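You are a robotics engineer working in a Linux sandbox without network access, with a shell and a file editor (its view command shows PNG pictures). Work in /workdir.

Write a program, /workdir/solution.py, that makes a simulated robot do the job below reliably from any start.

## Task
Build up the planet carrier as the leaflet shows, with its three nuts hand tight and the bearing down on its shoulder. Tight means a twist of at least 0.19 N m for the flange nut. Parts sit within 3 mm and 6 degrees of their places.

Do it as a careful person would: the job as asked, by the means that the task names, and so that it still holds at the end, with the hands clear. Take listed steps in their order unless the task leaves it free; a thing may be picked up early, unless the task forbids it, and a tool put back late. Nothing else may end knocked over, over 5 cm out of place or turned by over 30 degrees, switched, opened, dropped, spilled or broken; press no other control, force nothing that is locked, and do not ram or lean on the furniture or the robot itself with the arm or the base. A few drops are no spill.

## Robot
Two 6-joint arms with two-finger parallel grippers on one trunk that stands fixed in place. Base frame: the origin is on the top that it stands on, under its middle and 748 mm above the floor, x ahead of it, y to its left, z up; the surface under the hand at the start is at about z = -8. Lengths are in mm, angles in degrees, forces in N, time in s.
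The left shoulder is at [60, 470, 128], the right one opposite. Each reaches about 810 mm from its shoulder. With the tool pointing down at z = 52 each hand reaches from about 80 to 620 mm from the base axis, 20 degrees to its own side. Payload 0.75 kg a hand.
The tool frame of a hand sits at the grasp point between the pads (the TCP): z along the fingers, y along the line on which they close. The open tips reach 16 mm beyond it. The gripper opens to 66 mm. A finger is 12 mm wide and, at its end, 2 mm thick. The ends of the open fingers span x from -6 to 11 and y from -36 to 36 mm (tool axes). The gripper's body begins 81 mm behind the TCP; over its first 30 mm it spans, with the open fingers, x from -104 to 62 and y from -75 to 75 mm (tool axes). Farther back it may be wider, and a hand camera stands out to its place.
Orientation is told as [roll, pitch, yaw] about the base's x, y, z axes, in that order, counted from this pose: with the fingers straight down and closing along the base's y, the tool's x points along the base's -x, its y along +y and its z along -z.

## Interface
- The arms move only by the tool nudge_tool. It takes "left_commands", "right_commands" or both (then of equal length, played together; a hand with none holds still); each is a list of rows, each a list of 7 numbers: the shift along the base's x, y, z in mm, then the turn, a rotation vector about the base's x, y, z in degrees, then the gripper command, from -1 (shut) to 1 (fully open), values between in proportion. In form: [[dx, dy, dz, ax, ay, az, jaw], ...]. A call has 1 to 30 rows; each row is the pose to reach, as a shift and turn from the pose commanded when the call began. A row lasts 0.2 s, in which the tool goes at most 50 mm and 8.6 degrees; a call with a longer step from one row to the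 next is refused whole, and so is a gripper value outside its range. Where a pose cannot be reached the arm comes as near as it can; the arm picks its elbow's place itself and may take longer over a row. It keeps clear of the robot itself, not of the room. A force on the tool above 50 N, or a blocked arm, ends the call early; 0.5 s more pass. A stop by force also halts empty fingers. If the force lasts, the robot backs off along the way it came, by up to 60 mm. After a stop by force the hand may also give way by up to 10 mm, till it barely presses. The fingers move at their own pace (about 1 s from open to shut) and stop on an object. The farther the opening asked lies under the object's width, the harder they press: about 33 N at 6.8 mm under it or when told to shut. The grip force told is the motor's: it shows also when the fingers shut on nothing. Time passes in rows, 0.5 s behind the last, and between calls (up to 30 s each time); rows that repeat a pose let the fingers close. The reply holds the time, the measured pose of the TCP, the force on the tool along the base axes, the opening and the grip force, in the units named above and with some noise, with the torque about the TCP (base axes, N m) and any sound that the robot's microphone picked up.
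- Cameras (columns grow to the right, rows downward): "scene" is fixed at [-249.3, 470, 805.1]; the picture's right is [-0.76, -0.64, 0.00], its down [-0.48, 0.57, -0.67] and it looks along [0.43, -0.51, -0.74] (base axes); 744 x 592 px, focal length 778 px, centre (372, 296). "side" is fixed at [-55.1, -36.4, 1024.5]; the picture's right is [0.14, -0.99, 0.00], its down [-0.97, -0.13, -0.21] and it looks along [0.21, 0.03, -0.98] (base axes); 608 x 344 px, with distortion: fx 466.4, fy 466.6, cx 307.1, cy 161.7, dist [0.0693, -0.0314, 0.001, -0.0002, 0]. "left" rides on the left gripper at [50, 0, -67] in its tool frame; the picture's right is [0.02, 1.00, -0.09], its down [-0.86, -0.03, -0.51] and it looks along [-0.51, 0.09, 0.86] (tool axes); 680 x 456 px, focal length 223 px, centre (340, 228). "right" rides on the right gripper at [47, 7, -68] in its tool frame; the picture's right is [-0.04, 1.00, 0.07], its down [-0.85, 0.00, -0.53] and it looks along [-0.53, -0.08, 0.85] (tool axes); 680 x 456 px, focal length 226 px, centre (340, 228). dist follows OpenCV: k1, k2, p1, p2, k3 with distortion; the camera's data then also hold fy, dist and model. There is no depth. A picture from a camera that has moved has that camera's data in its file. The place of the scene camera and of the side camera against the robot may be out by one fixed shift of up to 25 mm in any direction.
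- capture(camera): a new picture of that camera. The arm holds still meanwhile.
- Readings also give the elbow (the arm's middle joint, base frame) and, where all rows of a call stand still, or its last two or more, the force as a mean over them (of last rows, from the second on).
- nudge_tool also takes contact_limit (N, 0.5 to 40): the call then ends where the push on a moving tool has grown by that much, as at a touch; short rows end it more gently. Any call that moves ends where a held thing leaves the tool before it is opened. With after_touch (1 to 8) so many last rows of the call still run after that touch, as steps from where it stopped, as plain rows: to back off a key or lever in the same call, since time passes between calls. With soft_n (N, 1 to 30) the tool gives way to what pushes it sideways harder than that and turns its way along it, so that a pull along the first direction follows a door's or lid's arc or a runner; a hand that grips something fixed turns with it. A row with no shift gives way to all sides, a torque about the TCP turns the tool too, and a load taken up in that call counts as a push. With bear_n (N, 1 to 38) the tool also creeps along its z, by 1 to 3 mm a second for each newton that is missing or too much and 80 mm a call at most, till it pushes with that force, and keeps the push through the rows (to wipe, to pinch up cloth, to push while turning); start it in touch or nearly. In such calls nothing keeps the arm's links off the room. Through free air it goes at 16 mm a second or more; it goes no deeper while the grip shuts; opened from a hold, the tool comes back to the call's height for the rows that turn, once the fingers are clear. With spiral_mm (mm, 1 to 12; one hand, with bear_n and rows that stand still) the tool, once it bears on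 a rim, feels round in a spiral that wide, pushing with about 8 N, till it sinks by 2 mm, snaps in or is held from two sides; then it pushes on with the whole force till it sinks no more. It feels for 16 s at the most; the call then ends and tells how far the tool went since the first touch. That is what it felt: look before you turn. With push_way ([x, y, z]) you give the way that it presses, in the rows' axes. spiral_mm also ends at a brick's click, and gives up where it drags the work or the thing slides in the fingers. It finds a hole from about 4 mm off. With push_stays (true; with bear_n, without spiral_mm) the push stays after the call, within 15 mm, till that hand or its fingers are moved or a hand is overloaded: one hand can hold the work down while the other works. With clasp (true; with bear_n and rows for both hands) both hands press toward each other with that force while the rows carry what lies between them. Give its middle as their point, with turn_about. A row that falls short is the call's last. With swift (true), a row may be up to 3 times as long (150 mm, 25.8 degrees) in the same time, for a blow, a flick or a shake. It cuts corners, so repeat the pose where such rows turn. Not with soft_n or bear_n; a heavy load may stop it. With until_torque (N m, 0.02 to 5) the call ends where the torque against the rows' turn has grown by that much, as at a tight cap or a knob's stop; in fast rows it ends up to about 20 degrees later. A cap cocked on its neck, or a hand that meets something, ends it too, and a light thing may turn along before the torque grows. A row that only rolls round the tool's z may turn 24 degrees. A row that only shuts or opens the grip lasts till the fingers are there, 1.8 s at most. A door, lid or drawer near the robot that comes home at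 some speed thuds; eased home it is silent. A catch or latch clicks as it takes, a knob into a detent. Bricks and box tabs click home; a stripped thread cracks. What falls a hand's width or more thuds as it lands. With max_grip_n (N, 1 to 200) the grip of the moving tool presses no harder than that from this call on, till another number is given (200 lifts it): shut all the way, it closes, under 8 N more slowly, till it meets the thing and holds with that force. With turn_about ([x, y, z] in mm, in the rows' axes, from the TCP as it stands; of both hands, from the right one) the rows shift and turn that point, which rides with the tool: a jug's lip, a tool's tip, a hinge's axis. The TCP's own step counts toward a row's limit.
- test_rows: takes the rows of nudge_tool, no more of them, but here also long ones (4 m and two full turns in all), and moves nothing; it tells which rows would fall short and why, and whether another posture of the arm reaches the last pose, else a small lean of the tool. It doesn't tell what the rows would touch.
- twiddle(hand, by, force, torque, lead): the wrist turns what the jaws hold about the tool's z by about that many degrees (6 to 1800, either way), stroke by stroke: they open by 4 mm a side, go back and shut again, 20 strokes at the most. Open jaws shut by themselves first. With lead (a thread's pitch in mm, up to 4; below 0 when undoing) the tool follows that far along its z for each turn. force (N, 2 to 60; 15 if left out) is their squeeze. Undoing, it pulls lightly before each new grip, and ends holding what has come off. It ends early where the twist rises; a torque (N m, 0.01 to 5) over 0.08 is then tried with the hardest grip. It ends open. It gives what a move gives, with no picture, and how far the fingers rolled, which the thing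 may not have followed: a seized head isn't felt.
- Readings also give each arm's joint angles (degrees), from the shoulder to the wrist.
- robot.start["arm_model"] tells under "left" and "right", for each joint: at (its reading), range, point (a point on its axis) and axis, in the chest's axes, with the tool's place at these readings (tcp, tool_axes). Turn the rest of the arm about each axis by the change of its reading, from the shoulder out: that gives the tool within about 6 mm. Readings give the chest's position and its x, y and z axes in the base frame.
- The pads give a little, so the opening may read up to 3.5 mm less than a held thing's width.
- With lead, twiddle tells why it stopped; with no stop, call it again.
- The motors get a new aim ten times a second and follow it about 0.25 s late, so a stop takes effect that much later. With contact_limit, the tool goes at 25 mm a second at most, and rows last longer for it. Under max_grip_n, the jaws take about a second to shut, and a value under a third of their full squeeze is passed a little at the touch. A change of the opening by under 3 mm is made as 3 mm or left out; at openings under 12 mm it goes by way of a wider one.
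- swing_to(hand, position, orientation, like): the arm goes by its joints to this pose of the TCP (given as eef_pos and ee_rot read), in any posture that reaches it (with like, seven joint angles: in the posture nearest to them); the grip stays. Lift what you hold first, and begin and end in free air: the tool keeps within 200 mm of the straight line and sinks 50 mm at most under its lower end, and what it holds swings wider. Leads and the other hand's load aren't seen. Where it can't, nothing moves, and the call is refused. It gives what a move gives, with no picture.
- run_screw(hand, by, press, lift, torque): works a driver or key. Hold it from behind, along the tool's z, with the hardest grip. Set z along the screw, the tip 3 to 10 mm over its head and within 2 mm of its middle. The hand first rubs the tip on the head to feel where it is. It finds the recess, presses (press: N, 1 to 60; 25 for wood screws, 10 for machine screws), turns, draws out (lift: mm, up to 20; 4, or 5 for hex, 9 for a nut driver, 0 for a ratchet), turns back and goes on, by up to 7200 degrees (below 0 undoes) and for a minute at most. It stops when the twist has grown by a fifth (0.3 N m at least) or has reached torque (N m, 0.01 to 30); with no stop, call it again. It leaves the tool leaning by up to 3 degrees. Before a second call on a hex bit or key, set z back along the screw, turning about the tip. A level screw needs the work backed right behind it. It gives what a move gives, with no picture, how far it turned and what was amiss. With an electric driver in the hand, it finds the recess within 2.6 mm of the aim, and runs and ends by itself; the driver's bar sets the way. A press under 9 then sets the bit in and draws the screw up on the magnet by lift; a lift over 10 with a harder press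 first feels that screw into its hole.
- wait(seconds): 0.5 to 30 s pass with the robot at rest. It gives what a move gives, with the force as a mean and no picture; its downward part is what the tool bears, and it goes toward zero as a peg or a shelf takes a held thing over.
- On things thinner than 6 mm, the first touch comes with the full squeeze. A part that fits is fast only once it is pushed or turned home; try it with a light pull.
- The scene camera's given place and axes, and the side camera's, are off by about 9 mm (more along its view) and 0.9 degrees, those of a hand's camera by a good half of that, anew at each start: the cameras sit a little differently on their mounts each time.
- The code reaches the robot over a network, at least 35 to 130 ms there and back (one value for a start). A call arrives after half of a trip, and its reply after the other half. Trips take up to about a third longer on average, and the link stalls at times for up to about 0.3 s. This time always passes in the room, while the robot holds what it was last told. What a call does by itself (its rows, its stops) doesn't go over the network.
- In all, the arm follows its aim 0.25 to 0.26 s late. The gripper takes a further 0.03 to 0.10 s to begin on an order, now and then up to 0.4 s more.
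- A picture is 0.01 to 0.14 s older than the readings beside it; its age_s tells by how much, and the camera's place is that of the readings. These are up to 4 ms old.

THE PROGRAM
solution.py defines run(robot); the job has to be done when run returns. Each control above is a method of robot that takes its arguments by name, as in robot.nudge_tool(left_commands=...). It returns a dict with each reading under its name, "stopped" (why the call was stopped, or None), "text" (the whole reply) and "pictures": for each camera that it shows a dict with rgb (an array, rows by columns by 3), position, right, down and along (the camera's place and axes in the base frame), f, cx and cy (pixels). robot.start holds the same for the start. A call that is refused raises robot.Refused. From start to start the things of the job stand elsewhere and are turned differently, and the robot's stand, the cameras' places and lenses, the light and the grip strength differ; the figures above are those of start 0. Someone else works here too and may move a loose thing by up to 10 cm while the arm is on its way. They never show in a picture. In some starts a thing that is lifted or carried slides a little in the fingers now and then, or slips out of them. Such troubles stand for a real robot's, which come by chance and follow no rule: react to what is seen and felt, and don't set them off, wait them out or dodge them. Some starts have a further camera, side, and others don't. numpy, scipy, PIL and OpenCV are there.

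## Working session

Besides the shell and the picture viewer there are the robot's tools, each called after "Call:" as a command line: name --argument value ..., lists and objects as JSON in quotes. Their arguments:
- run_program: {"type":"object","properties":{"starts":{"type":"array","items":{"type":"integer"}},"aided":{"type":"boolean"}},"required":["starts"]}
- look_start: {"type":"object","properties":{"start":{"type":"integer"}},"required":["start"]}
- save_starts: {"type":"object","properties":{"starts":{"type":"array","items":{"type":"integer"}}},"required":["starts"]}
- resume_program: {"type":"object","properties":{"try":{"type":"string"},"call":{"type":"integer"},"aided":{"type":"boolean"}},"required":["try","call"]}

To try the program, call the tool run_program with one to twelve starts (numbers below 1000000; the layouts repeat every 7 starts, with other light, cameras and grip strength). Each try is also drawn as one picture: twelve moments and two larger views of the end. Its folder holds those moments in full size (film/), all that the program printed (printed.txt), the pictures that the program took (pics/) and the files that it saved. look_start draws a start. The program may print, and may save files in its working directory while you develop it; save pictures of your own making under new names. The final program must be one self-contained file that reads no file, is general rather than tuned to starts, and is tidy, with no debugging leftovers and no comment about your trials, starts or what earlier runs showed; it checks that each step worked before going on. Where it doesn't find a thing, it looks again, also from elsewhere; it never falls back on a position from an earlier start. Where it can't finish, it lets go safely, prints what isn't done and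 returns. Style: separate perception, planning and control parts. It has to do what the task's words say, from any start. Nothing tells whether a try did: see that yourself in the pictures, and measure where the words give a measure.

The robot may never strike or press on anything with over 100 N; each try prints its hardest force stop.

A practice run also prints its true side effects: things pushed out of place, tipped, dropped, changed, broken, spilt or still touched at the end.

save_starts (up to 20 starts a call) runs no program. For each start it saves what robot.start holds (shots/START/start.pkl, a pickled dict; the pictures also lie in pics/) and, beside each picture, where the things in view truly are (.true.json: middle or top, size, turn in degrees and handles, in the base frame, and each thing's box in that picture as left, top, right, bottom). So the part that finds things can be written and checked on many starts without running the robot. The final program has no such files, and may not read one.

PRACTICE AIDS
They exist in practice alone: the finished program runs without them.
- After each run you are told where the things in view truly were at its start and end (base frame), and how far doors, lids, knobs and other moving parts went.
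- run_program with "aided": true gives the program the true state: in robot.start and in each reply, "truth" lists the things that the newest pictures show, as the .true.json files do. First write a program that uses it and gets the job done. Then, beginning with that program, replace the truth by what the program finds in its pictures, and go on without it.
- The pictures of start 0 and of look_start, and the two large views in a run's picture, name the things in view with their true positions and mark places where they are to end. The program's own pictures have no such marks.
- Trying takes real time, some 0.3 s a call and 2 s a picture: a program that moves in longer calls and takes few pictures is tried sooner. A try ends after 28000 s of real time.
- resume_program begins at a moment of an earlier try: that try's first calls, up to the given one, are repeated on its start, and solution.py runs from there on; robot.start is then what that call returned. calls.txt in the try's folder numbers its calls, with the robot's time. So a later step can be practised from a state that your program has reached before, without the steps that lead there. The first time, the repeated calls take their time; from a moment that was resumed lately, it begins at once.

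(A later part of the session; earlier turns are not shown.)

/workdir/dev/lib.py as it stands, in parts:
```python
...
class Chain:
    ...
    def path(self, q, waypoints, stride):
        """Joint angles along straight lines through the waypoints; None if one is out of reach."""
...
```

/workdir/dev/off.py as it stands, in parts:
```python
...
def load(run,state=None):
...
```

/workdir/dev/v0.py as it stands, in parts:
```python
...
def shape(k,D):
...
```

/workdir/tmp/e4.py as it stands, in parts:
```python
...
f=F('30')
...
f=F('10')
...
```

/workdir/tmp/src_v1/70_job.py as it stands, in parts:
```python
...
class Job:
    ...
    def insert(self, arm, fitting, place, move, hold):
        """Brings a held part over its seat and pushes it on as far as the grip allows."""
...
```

View /workdir/runs/034_start113/film.png

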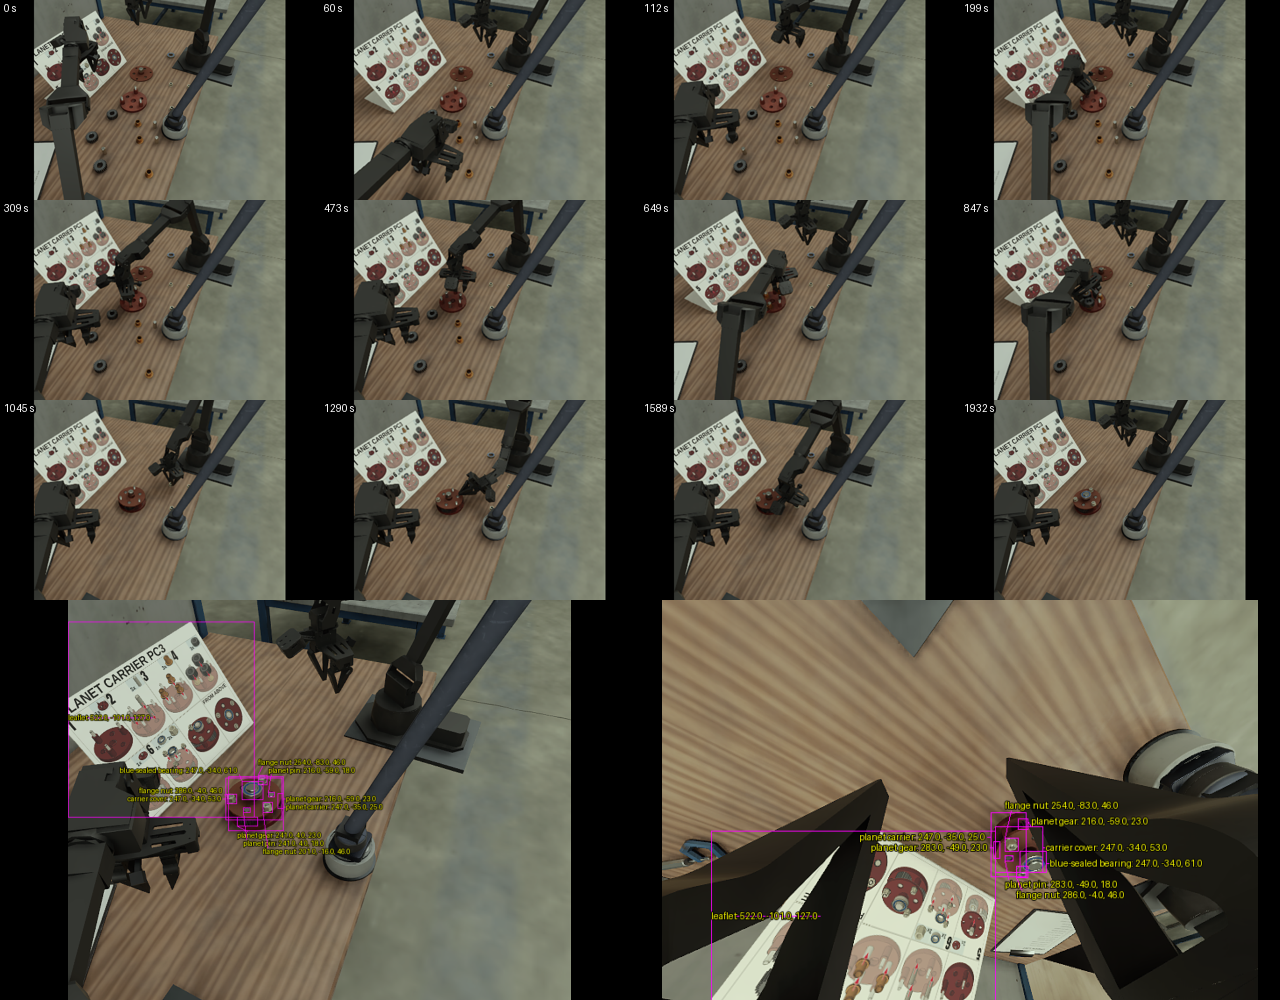

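```bash
cd /workdir && cat > tmp/t59.py <<'E'
import glob,re,sys
for d in sorted(glob.glob('runs/034_*')):
    C=[l.split() for l in open(d+'/calls.txt')]
    s=''.join({'nudge_tool':'n','capture':'C','swing_to':'s'}[c[3]] for c in C)
    out=[]
    for m in re.finditer(r'(?:[ns]{1,3}C){3,}',s):
        a=m.start(); pic=s[:a].count('C')+1
        if a>20: out.append('call %d t%s pic %d x%d [%s]'%(a+1,C[a][1],pic,m.group().count('C'),s[a-14:a+8]))
    print(d[-3:]); print('   '+'\n   '.join(out))
E
python3 tmp/t59.py; ls runs/034_start113/pics | sed -n '8,16p'
```

```text
112
   call 145 t210.6 pic 49 x3 [nnnnnnnnnnnnnnnnnCnnCn]
   call 195 t265.8 pic 56 x3 [CnnnnnnnnnnnnnnnnCnnCn]
   call 249 t332.9 pic 63 x3 [nCnnnnnnnnnnnnnnnCnnCn]
   call 315 t404.9 pic 70 x3 [nnnnnnnnnnnnnnnnnCnnCn]
   call 375 t469.7 pic 77 x3 [nnnnnnnnnnnnnnnnnCnnCn]
   call 437 t537.2 pic 84 x3 [nnnnnnnnnnnnnnnnnCnnCn]
   call 647 t771.1 pic 107 x3 [nnCnnnnnnnnnnnnnnCnCnC]
   call 701 t827.2 pic 112 x5 [nnnnnnnnnnnnnnnnnCnnCn]
   call 756 t893.2 pic 121 x3 [CnnnnnnnnnnnnnnnnCnnCn]
113
   call 146 t200.5 pic 47 x3 [nnnnnnnnnnnnnnnnnCnnCn]
   call 194 t255.2 pic 52 x7 [nnnnnnnnnnnnnnnnnCnCnC]
   call 259 t328.9 pic 63 x3 [nnnnnnnnnnnnnnnnnCnnCn]
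   call 304 t385.1 pic 68 x7 [nnnnnnnnnnnnnnnnnCnCnC]
   call 381 t467.6 pic 79 x3 [nnnnnnnnnnnnnnnnnCnnCn]
   call 452 t537.1 pic 86 x3 [nnnnnnnnnnnnnnnnnCnnCn]
   call 518 t604.8 pic 93 x3 [nnnnnnnnnnnnnnnnnCnnCn]
   call 861 t967.4 pic 126 x5 [nnnnnnnnnnnnnnnnnCnnCn]
   call 917 t1025.5 pic 135 x3 [CnnnnnnnnnnnnnnnnCnnCn]
   call 1349 t1593.8 pic 177 x7 [nnnnnnnnnnnnnnnnnCnCnC]
114
   call 142 t205.1 pic 51 x3 [nCnnnnnnnnnnnnnnnCnnCn]
   call 199 t263.4 pic 58 x3 [nnnnnnnnnnnnnnnnnCnnCn]
   call 253 t320.4 pic 65 x3 [nnnnnnnnnnnnnnnnnCnnCn]
   call 319 t388.6 pic 72 x3 [nnnnnnnnnnnnnnnnnCnnCn]
   call 376 t448.0 pic 79 x3 [nnnnnnnnnnnnnnnnnCnnCn]
   call 437 t512.1 pic 86 x3 [nnnnnnnnnnnnnnnnnCnnCn]
   call 706 t790.9 pic 114 x5 [nnnnnnnnnnnnnnnnnCnnCn]
   call 764 t857.6 pic 123 x3 [nnnnnnnnnnnnnnnnnCnnCn]
   call 1134 t1370.2 pic 161 x7 [nnnnnnnnnnnnnnnnnCnCnC]
115
   call 147 t205.2 pic 51 x3 [nnnnnnnnnnnnnnnnnCnnCn]
   call 199 t256.0 pic 58 x3 [CnnnnnnnnnnnnnnnnCnnCn]
   call 266 t322.4 pic 65 x3 [nnnnnnnnnnnnnnnnnCnnCn]
   call 323 t378.6 pic 72 x3 [nnnnnnnnnnnnnnnnnCnnCn]
   call 377 t431.7 pic 79 x3 [nnnnnnnnnnnnnnnnnCnnCn]
   call 471 t523.6 pic 89 x3 [nnnnnnnnnnnnnnnnnCnnCn]
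   call 743 t792.3 pic 117 x5 [nnnnnnnnnnnnnnnnnCnnCn]
   call 802 t856.0 pic 126 x3 [nnnnnnnnnnnnnnnnnCnnCn]
116
   call 152 t214.7 pic 51 x3 [nnnnnnnnnnnnnnnnnCnnCn]
   call 202 t269.6 pic 58 x3 [CnnnnnnnnnnnnnnnnCnnCn]
   call 252 t324.1 pic 65 x3 [CnnnnnnnnnnnnnnnnCnnCn]
   call 318 t395.5 pic 72 x3 [nnnnnnnnnnnnnnnnnCnnCn]
   call 375 t458.7 pic 79 x3 [nnnnnnnnnnnnnnnnnCnnCn]
   call 420 t516.5 pic 84 x7 [nnnnnnnnnnnnnnnnnCnCnC]
   call 488 t600.3 pic 95 x3 [nnnnnnnnnnnnnnnnnCnnCn]
   call 730 t862.4 pic 120 x5 [nnnnnnnnnnnnnnnnnCnnCn]
   call 798 t942.0 pic 129 x3 [nnnnnnnnnnnnnnnnnCnnCn]
117
   call 142 t192.3 pic 50 x3 [nnnnnnnnnnnnnnnnnCnnCn]
   call 198 t247.1 pic 57 x3 [CnnnnnnnnnnnnnnnnCnnCn]
   call 260 t308.8 pic 64 x3 [nnnnnnnnnnnnnnnnnCnnCn]
   call 318 t365.5 pic 71 x13 [nnnnnnnnnnnnnnnnnCnnCn]
   call 394 t454.2 pic 88 x3 [nnnnnnnnnnnnnnnnnCnnCn]
   call 453 t513.5 pic 95 x3 [nnnnnnnnnnnnnnnnnCnnCn]
   call 581 t641.1 pic 110 x3 [nnnnnnnnnnnnnnnnnCnnCn]
   call 636 t697.2 pic 117 x6 [nnnnnnnnnnnnnnnnnCnnCn]
   call 705 t776.9 pic 127 x3 [nnnnnnnnnnnnnnnnnCnnCn]
   call 750 t825.2 pic 132 x7 [nnnnnnnnnnnnnnnnnCnCnC]
   call 1125 t1326.4 pic 173 x7 [nnnnnnnnnnnnnnnnnCnCnC]
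118
   call 140 t200.0 pic 50 x3 [nnCnnnnnnnnnnnnnnCnnCn]
   call 193 t254.9 pic 57 x3 [CnnnnnnnnnnnnnnnnCnnCn]
   call 254 t318.9 pic 64 x3 [nnnnnnnnnnnnnnnnnCnnCn]
   call 310 t376.2 pic 71 x3 [nnnnnnnnnnnnnnnnnCnnCn]
   call 363 t431.4 pic 78 x3 [nnnnnnnnnnnnnnnnnCnnCn]
   call 423 t495.7 pic 85 x3 [nnnnnnnnnnnnnnnnnCnnCn]
   call 680 t773.5 pic 112 x5 [nnnnnnnnnnnnnnnnnCnnnC]
   call 739 t838.4 pic 121 x3 [nnnnnnnnnnnnnnnnnCnnCn]
119
   call 148 t215.3 pic 50 x3 [nnnnnnnnnnnnnnnnnCnnCn]
   call 206 t275.1 pic 57 x3 [nnnnnnnnnnnnnnnnnCnnCn]
   call 265 t343.6 pic 64 x3 [nnnnnnnnnnnnnnnnnCnnCn]
   call 335 t415.1 pic 71 x3 [nnnnnnnnnnnnnnnnnCnnCn]
   call 401 t482.3 pic 78 x3 [nnnnnnnnnnnnnnnnnCnnCn]
   call 459 t542.3 pic 85 x3 [nnnnnnnnnnnnnnnnnCnnCn]
   call 738 t831.7 pic 110 x5 [nnnnnnnnnnnnnnnnnCnnCn]
   call 795 t894.9 pic 119 x22 [nnnnnnnnnnnnnnnnnCnnCn]
120
   call 148 t208.9 pic 48 x3 [nnnnnnnnnnnnnnnnnCnnCn]
   call 178 t244.5 pic 53 x9 [nCnnnnnnnnCnnnnnsCnCnC]
   call 243 t320.8 pic 66 x3 [CnnnnnnnnnnnnnnnnCnnCn]
   call 286 t372.3 pic 71 x7 [nnnnnnnnnnnnnnnnnCnCnC]
   call 347 t445.4 pic 82 x3 [nnnnnnnnnnnnnnnnnCnnCn]
   call 412 t508.9 pic 89 x3 [nnnnnnnnnnnnnnnnnCnnCn]
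   call 477 t575.8 pic 96 x3 [nnnnnnnnnnnnnnnnnCnnCn]
   call 810 t928.3 pic 129 x5 [nnnnnnnnnnnnnnnnnCnnCn]
   call 869 t988.6 pic 138 x3 [nnnnnnnnnnnnnnnnnCnnCn]
   call 1216 t1450.8 pic 174 x7 [nnnnnnnnnnnnnnnnnCnCnC]
121
   call 151 t214.8 pic 51 x3 [nnnnnnnnnnnnnnnnnCnnCn]
   call 204 t269.0 pic 58 x3 [CnnnnnnnnnnnnnnnnCnnCn]
   call 266 t335.1 pic 65 x3 [nnnnnnnnnnnnnnnnnCnnCn]
   call 321 t391.7 pic 72 x3 [nnnnnnnnnnnnnnnnnCnnCn]
   call 379 t451.4 pic 79 x3 [nnnnnnnnnnnnnnnnnCnnCn]
   call 436 t511.2 pic 86 x3 [nnnnnnnnnnnnnnnnnCnnCn]
   call 648 t738.0 pic 111 x5 [CnnnnnnnnnnnnnnnnCnnCn]
   call 705 t804.1 pic 120 x3 [nnnnnnnnnnnnnnnnnCnnCn]
   call 1080 t1340.9 pic 158 x7 [nnnnnnnnnnnnnnnnnCnCnC]
122
   call 145 t201.8 pic 50 x3 [nnnnnnnnnnnnnnnnnCnnCn]
   call 198 t256.0 pic 57 x3 [nnnnnnnnnnnnnnnnnCnnCn]
   call 250 t310.7 pic 64 x3 [nCnnnnnnnnnnnnnnnCnnCn]
   call 303 t365.5 pic 71 x19 [CnnnnnnnnnnnnnnnnCnnCn]
   call 391 t483.3 pic 94 x3 [CnnnnnnnnnnnnnnnnCnnCn]
   call 454 t550.5 pic 101 x3 [nnnnnnnnnnnnnnnnnCnnCn]
   call 683 t790.1 pic 126 x5 [nnnnnnnnnnnnnnnnnCnnCn]
   call 741 t856.7 pic 135 x3 [nnnnnnnnnnnnnnnnnCnnCn]
123
   call 158 t219.4 pic 52 x3 [nnnnnnnnnnnnnnnnnCnnCn]
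   call 213 t275.2 pic 59 x3 [nnnnnnnnnnnnnnnnnCnnCn]
   call 268 t331.0 pic 66 x3 [nnnnnnnnnnnnnnnnnCnnCn]
   call 335 t399.1 pic 73 x3 [nnnnnnnnnnnnnnnnnCnnCn]
   call 404 t470.2 pic 80 x3 [nnnnnnnnnnnnnnnnnCnnCn]
   call 447 t523.0 pic 85 x7 [nnnnnnnnnnnnnnnnnCnCnC]
   call 510 t593.9 pic 96 x3 [nnnnnnnnnnnnnnnnnCnnCn]
   call 610 t697.7 pic 107 x15 [nnnnnnnnnnnnnnnnnCnnCn]
   call 861 t967.8 pic 139 x5 [nnnnnnnnnnnnnnnnnCnnnC]
   call 920 t1034.2 pic 148 x3 [nnnnnnnnnnnnnnnnnCnnCn]
000_side.png
007_left.json
007_left.png
010_left.json
010_left.png
012_left.json
012_left.png
015_left.json
015_left.png
```

```bash
cd /workdir && cat > tmp/t60.py <<'E'
import glob,cv2,numpy as np
rows=[]
for st,call,pics in ((112,647,(106,107,108,109)),(117,318,(72,73,74,80)),(119,795,(120,121,122,138)),(120,178,(51,52,53,60)),(122,303,(72,73,74,87)),(123,610,(108,109,110,119))):
    d=f'runs/034_start{st}'
    s=''.join({'nudge_tool':'n','capture':'C','swing_to':'s'}[l.split()[3]] for l in open(d+'/calls.txt'))
    print(st,s[call-25:call+75])
    F=sorted((f for f in glob.glob(d+'/pics/*.png') if not f.split('/')[-1].startswith('000_')),key=lambda f:int(f.split('/')[-1].split('_')[0]))
    r=[]
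    for p in pics:
        im=cv2.resize(cv2.imread(F[p-1]),(390,262),interpolation=cv2.INTER_AREA); cv2.putText(im,f'{st} #{p}',(4,18),0,.6,(0,255,255),2); r.append(im)
    rows.append(np.hstack(r))
cv2.imwrite('tmp/ep34.jpg',np.vstack(rows))
E
python3 tmp/t60.py
```

```text
112 nnsCnnnnnnnnCnnnnnnnnnnnnnnCnCnCnnnnnnnnnnnnnnnnnnnnCnnCnnnnnnnnnnnnnnnnnnnnnnnnnCnnCnCnCnnCnnnnnnnC
117 nnnCnnnnnnnnnnnnnnnnnnnnnnnCnnCnnCnnCnCnCnCnCnCnCnCnCnnCnnnnnnnCnnnnnnnnCnsCnnnnnnnnCnnnnnnnnnnnnnnn
119 nnnnnnnnCnnnnnnnnnnnnnnnnnnCnnCnnCnnCnCnCnCnCnCnCnCnCnCnCnCnnCnCnCnCnCnCnnCnnnnnnnnCnnnnnnnnCnsCnnnn
120 CnnCnnnnnnnCnnnnnnnnCnnnnnsCnCnCnCnCnCnCnCnnCnnnnnnnCnnnnnnnnnCnsCnnnnnnnnnCnnnnnnnnnnnnnnnnCnnCnnCn
122 sCnnnnnnnnCnnnnnnnnnnnnnnnnCnnCnnCnnCnCnCnCnCnCnCnCnCnCnCnCnCnCnCnnCnnnnnnnCnnnnnnnnnCnsCnnnnnnnnnCn
123 nnnnnnCnnnnnnnnnnnnnnnnnnnnCnnCnCnCnCnCnCnCnCnCnCnCnCnnsCnsCnnnnnnnnnnnnnCnnnnnnnnnnnnnnnnnnnnnnnnnn
```

View /workdir/tmp/ep34.jpg

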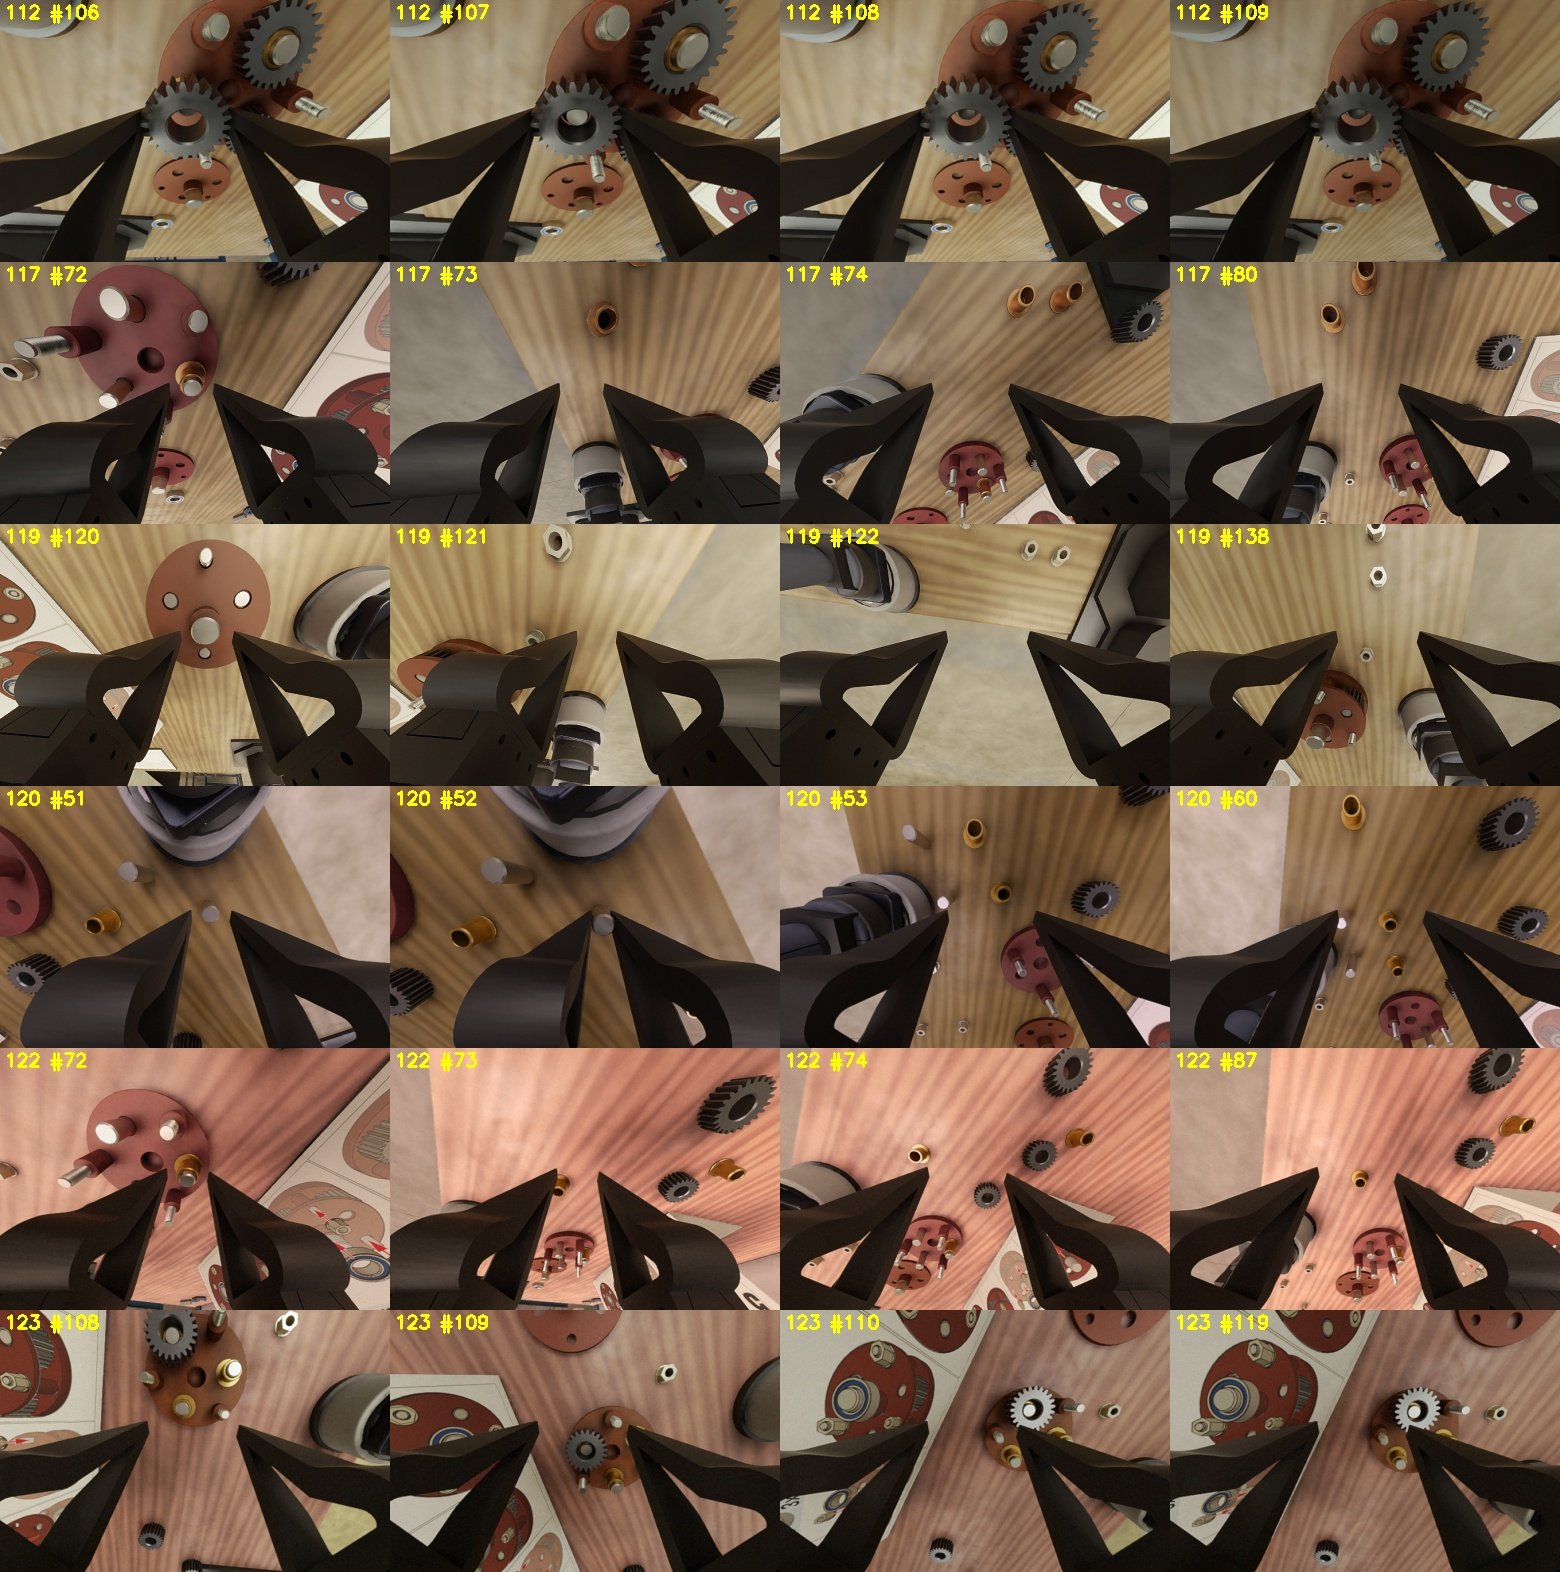

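```bash
cd /workdir && cat > tmp/t61.py <<'E'
import glob,cv2,numpy as np,json,sys
def files(st):
    d=f'runs/034_start{st}'
    return sorted((f for f in glob.glob(d+'/pics/*.png') if not f.split('/')[-1].startswith('000_')),key=lambda f:int(f.split('/')[-1].split('_')[0]))
def sheet(st,pics,out,w=390,cols=4):
    F=files(st); r=[]
    for p in pics:
        j=json.load(open(F[p-1].replace('.png','.json')))
        print(p,F[p-1].split('/')[-1],np.round(j.get('position',[0]),0),np.round(j.get('along',[0]),2))
        im=cv2.resize(cv2.imread(F[p-1]),(w,int(w*.67)),interpolation=cv2.INTER_AREA); cv2.putText(im,f'{st} #{p}',(4,18),0,.6,(0,255,255),2); r.append(im)
    while len(r)%cols: r.append(r[0]*0)
    cv2.imwrite(out,np.vstack([np.hstack(r[i:i+cols]) for i in range(0,len(r),cols)]))
if __name__=='__main__':
    sheet(123,[102,103,104,105,106,107,108,121,122,123,124,125],'tmp/ep34b.jpg')
    C=[l.split() for l in open('runs/034_start123/calls.txt')]
    print(' '.join(c[1]+c[3][0] for c in C[570:620]))
E
python3 tmp/t61.py
```

```text
102 596_left.png [266.  18. 130.] [-0.2  -0.46 -0.86]
103 615_left.png [266.  19. 112.] [-0.2  -0.46 -0.87]
104 618_left.png [266.  20. 132.] [-0.2  -0.44 -0.88]
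105 623_right.png [203. -43. 164.] [ 0.48  0.15 -0.86]
106 638_right.png [199. -44. 132.] [ 0.48  0.14 -0.87]
107 659_right.png [207. -51. 150.] [ 0.5   0.14 -0.85]
108 663_right.png [227.   0. 180.] [-0.1   0.36 -0.93]
121 693_right.png [207. -63. 160.] [ 0.46  0.21 -0.86]
122 707_right.png [202. -65. 132.] [ 0.46  0.2  -0.87]
123 738_right.png [208. -61. 143.] [ 0.46  0.21 -0.86]
124 742_left.png [262. 323. 138.] [ 0.01 -0.5  -0.87]
125 750_left.png [265. 324. 106.] [ 0.01 -0.5  -0.86]
654.5n 656.1n 656.1c 660.0n 661.0n 663.7n 664.5s 664.5c 665.8n 666.8n 667.7n 668.8n 669.8n 670.7n 671.8n 672.8n 673.7n 675.3n 676.0n 677.4n 679.0n 679.0c 680.9n 681.9n 682.8n 683.8n 684.8n 685.7n 686.7n 687.7n 688.6n 689.6n 690.5n 691.5n 692.5n 693.4n 694.4n 695.4n 696.4n 697.7n 699.3n 700.8n 700.9c 702.2n 705.5n 705.6c 707.8n 707.9c 710.3n 710.4c
```

View /workdir/tmp/ep34b.jpg

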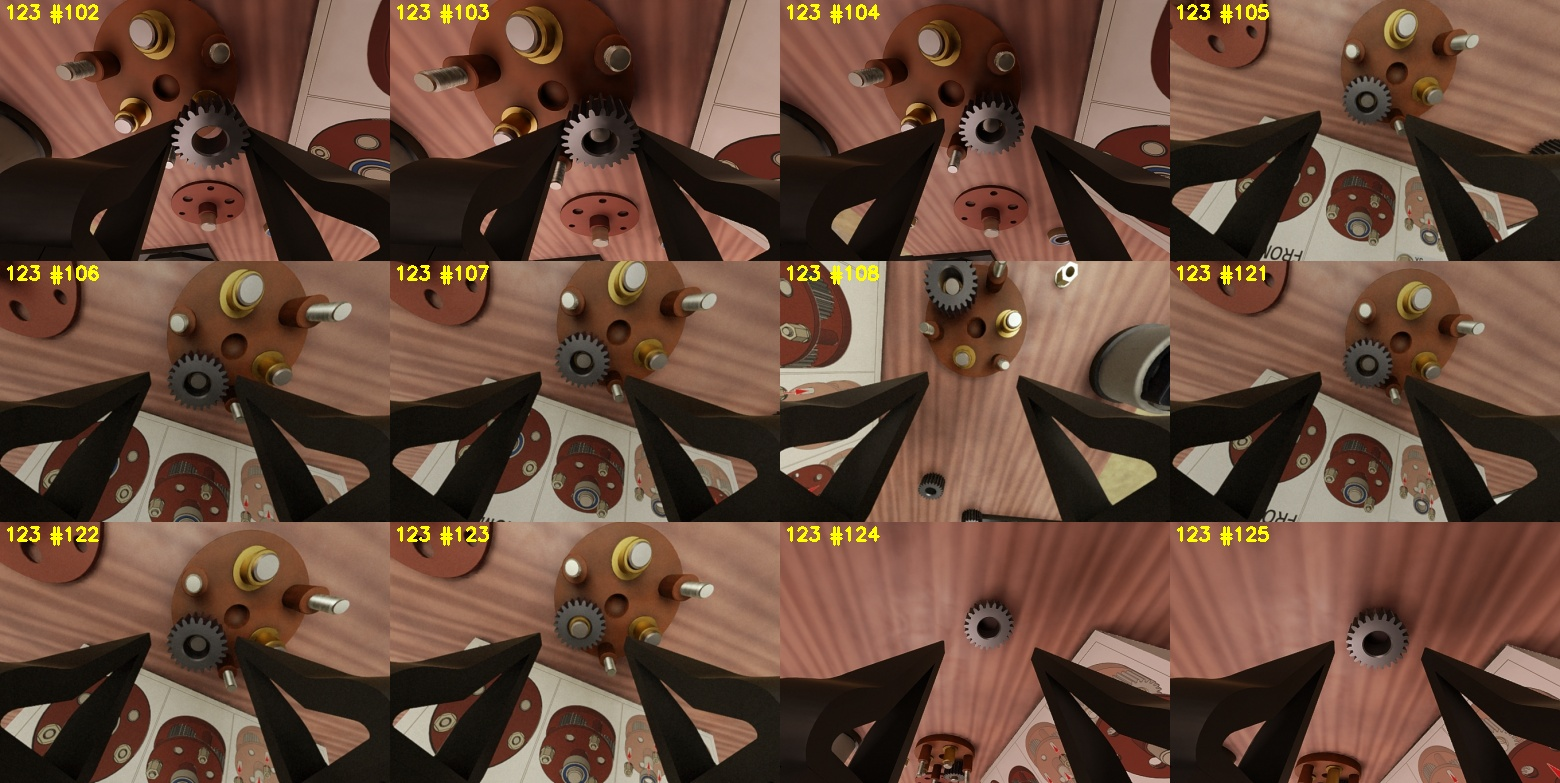

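```bash
cd /workdir && ls runs/034_start113/film | head -20; cat > tmp/t62.py <<'E'
import sys; sys.path.insert(0,'tmp')
from t61 import *
import io,contextlib
for st in (113,121):
    s=''.join({'nudge_tool':'n','capture':'C','swing_to':'s'}[l.split()[3]] for l in open(f'runs/034_start{st}/calls.txt'))
    import re
    k=0;o=[]
    for m in re.finditer(r'([ns]*)C',s):
        k+=1
        if k>92: o.append('%d:%d%s'%(k,len(m.group(1)),'s' if 's' in m.group(1) else ''))
    print(st,' '.join(o))
with contextlib.redirect_stdout(io.StringIO()):
    sheet(113,list(range(99,127)),'tmp/ep34c.jpg',w=260,cols=6)
    n=len(files(121)); sheet(121,list(range(127,n+1,2)),'tmp/ep34d.jpg',w=260,cols=6)
E
python3 tmp/t62.py
```

```text
00_0s.png
01_60s.png
02_112s.png
03_199s.png
04_309s.png
05_473s.png
06_649s.png
07_847s.png
08_1045s.png
09_1290s.png
10_1589s.png
11_1932s.png
113 93:24 94:2 95:2 96:8 97:8 98:3s 99:8 100:27 101:2 102:5 103:6 104:14 105:3s 106:13 107:15 108:2 109:22 110:3 111:7 112:10 113:2s 114:9 115:33 116:2 117:23 118:1 119:7 120:13 121:3s 122:6 123:25 124:2 125:4s 126:20 127:2 128:1 129:1 130:2 131:7 132:7 133:2s 134:9 135:16 136:2 137:2 138:7 139:7 140:2s 141:7 142:12 143:1 144:6 145:19 146:3 147:6 148:5 149:5 150:6 151:5 152:14 153:16 154:12 155:25 156:21s 157:22 158:7s 159:1 160:8 161:7 162:2s 163:7 164:15 165:4 166:5 167:5 168:12 169:5 170:16 171:18 172:16 173:21 174:2 175:7 176:7 177:20 178:1 179:1 180:1 181:1 182:1 183:2 184:7 185:7 186:2s 187:8 188:11 189:4 190:10 191:6 192:5 193:6 194:5 195:15 196:15 197:9 198:29 199:4s 200:12 201:2 202:7 203:6 204:3s 205:7 206:20 207:2 208:20
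121 93:17 94:2 95:19 96:1 97:7 98:8 99:2s 100:7 101:14 102:2 103:18 104:1 105:8 106:8 107:3s 108:8 109:15 110:2 111:16 112:2 113:1 114:1 115:2 116:7 117:7 118:2s 119:8 120:18 121:2 122:2 123:7 124:7 125:3s 126:7 127:15 128:4 129:7 130:12 131:11 132:7 133:8 134:15 135:17 136:13 137:20 138:3s 139:7 140:7 141:3s 142:8 143:11 144:3 145:8 146:5 147:5 148:5 149:5 150:15 151:15 152:15 153:9 154:20 155:3s 156:8 157:6 158:19 159:1 160:1 161:1 162:1 163:1 164:3 165:9 166:7 167:2s 168:6 169:52 170:4 171:7 172:5 173:5 174:5 175:8 176:5 177:15 178:18 179:8 180:38 181:5s 182:7 183:7 184:3s 185:6 186:25 187:2 188:28
```

View /workdir/tmp/ep34c.jpg

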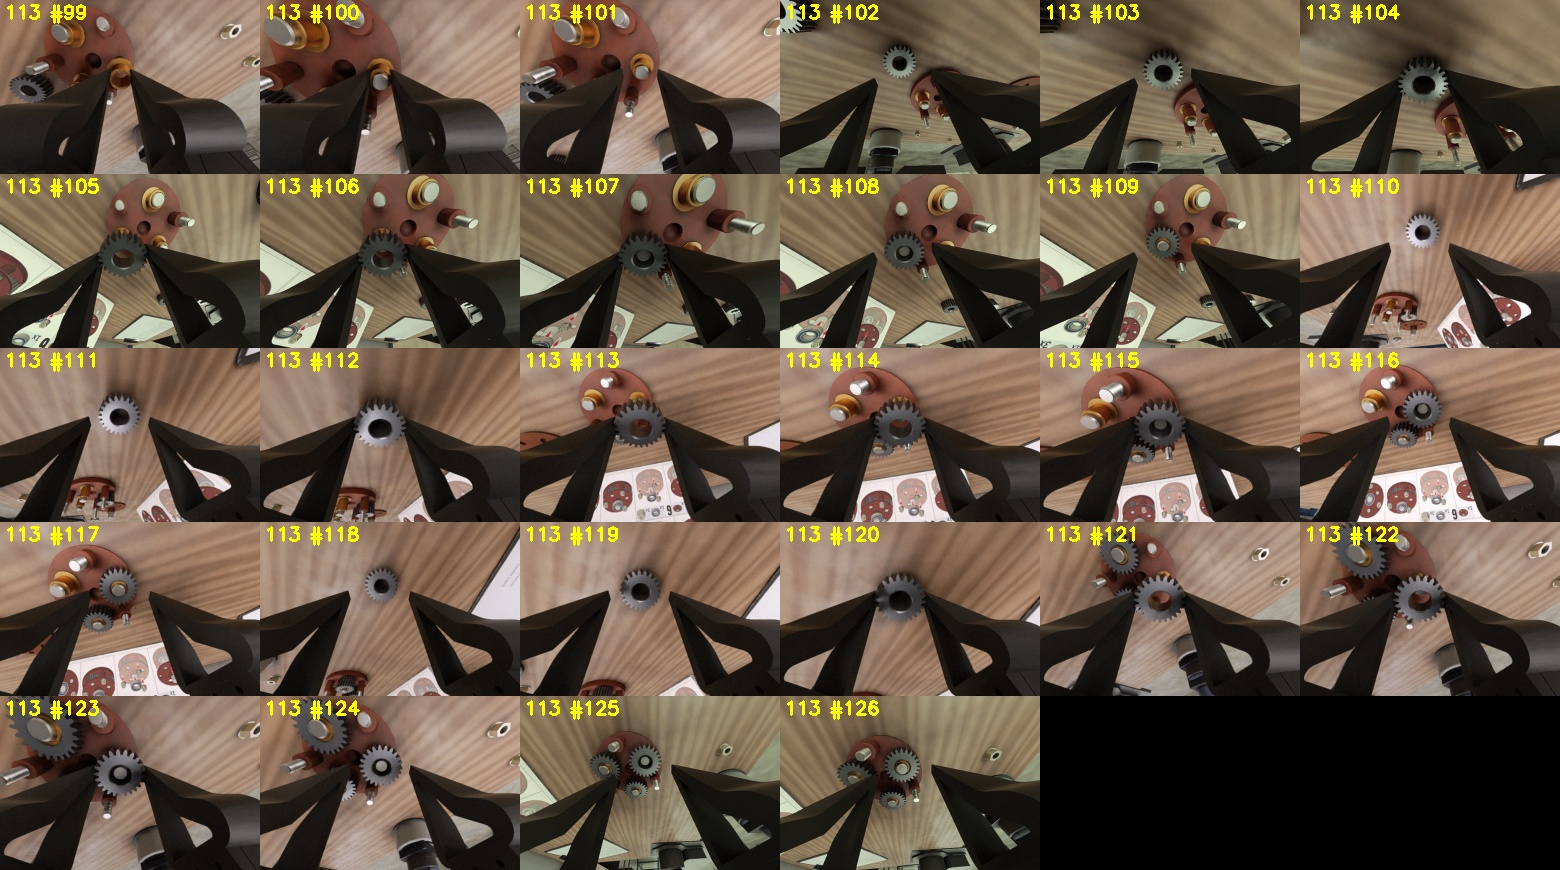

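View /workdir/tmp/ep34d.jpg

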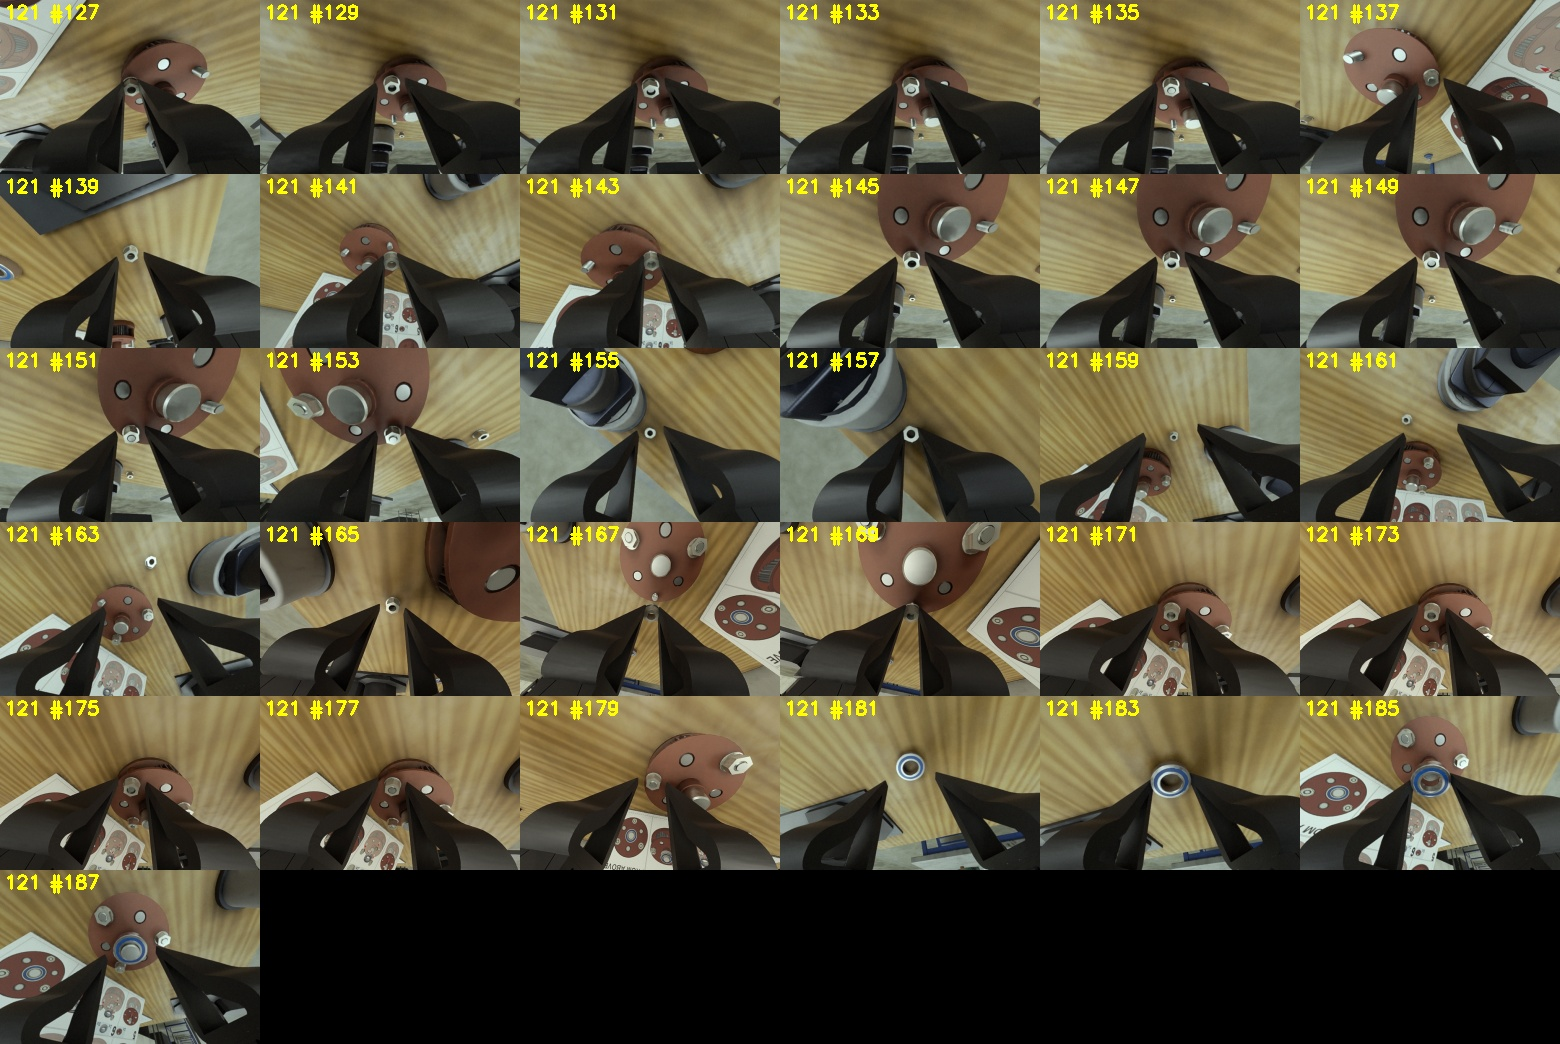

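```bash
cd /workdir && python3 - <<'E'
import glob,cv2,numpy as np
rows=[]
for st in (113,121):
    F=sorted(glob.glob(f'runs/034_start{st}/film/*.png'))
    r=[]
    for i in (2,6,7,8,9,10,11):
        im=cv2.imread(F[i]); h,w=im.shape[:2]
        c=im[int(h*.3):int(h*.75),int(w*.25):int(w*.65)]
        c=cv2.resize(c,(225,200),interpolation=cv2.INTER_AREA)
        for x in range(25,225,25): c[::4,x]=255
        for y in range(25,200,25): c[y,::4]=255
        cv2.putText(c,f'{st} '+F[i].split('_')[-1][:-4],(4,16),0,.5,(0,255,255),2); r.append(c)
    rows.append(np.hstack(r))
cv2.imwrite('tmp/ep34e.png',np.vstack(rows))
E
cmp solution.py runs/034_start123/solution.py && echo "solution.py is the tested file"; awk 'length>100' solution.py | wc -l; grep -nE '#dev|\bP\(|open\(|truth|pickle|imread|imwrite' solution.py; grep -niE '(#|""").*(trial|start [0-9]|earlier run|debug)' solution.py
```

```text
solution.py is the tested file
0
```

View /workdir/tmp/ep34e.png

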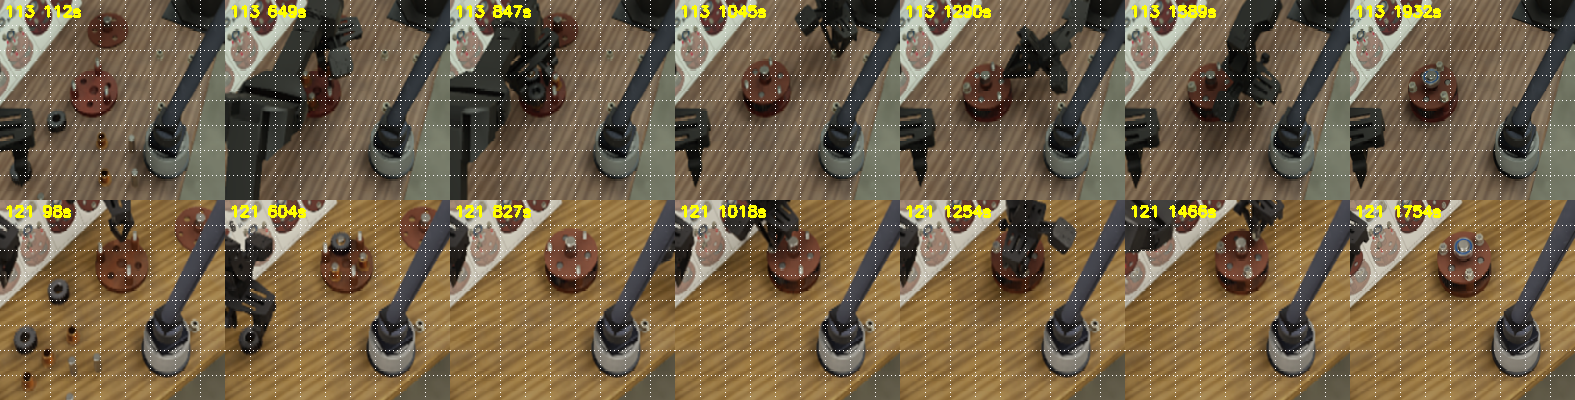

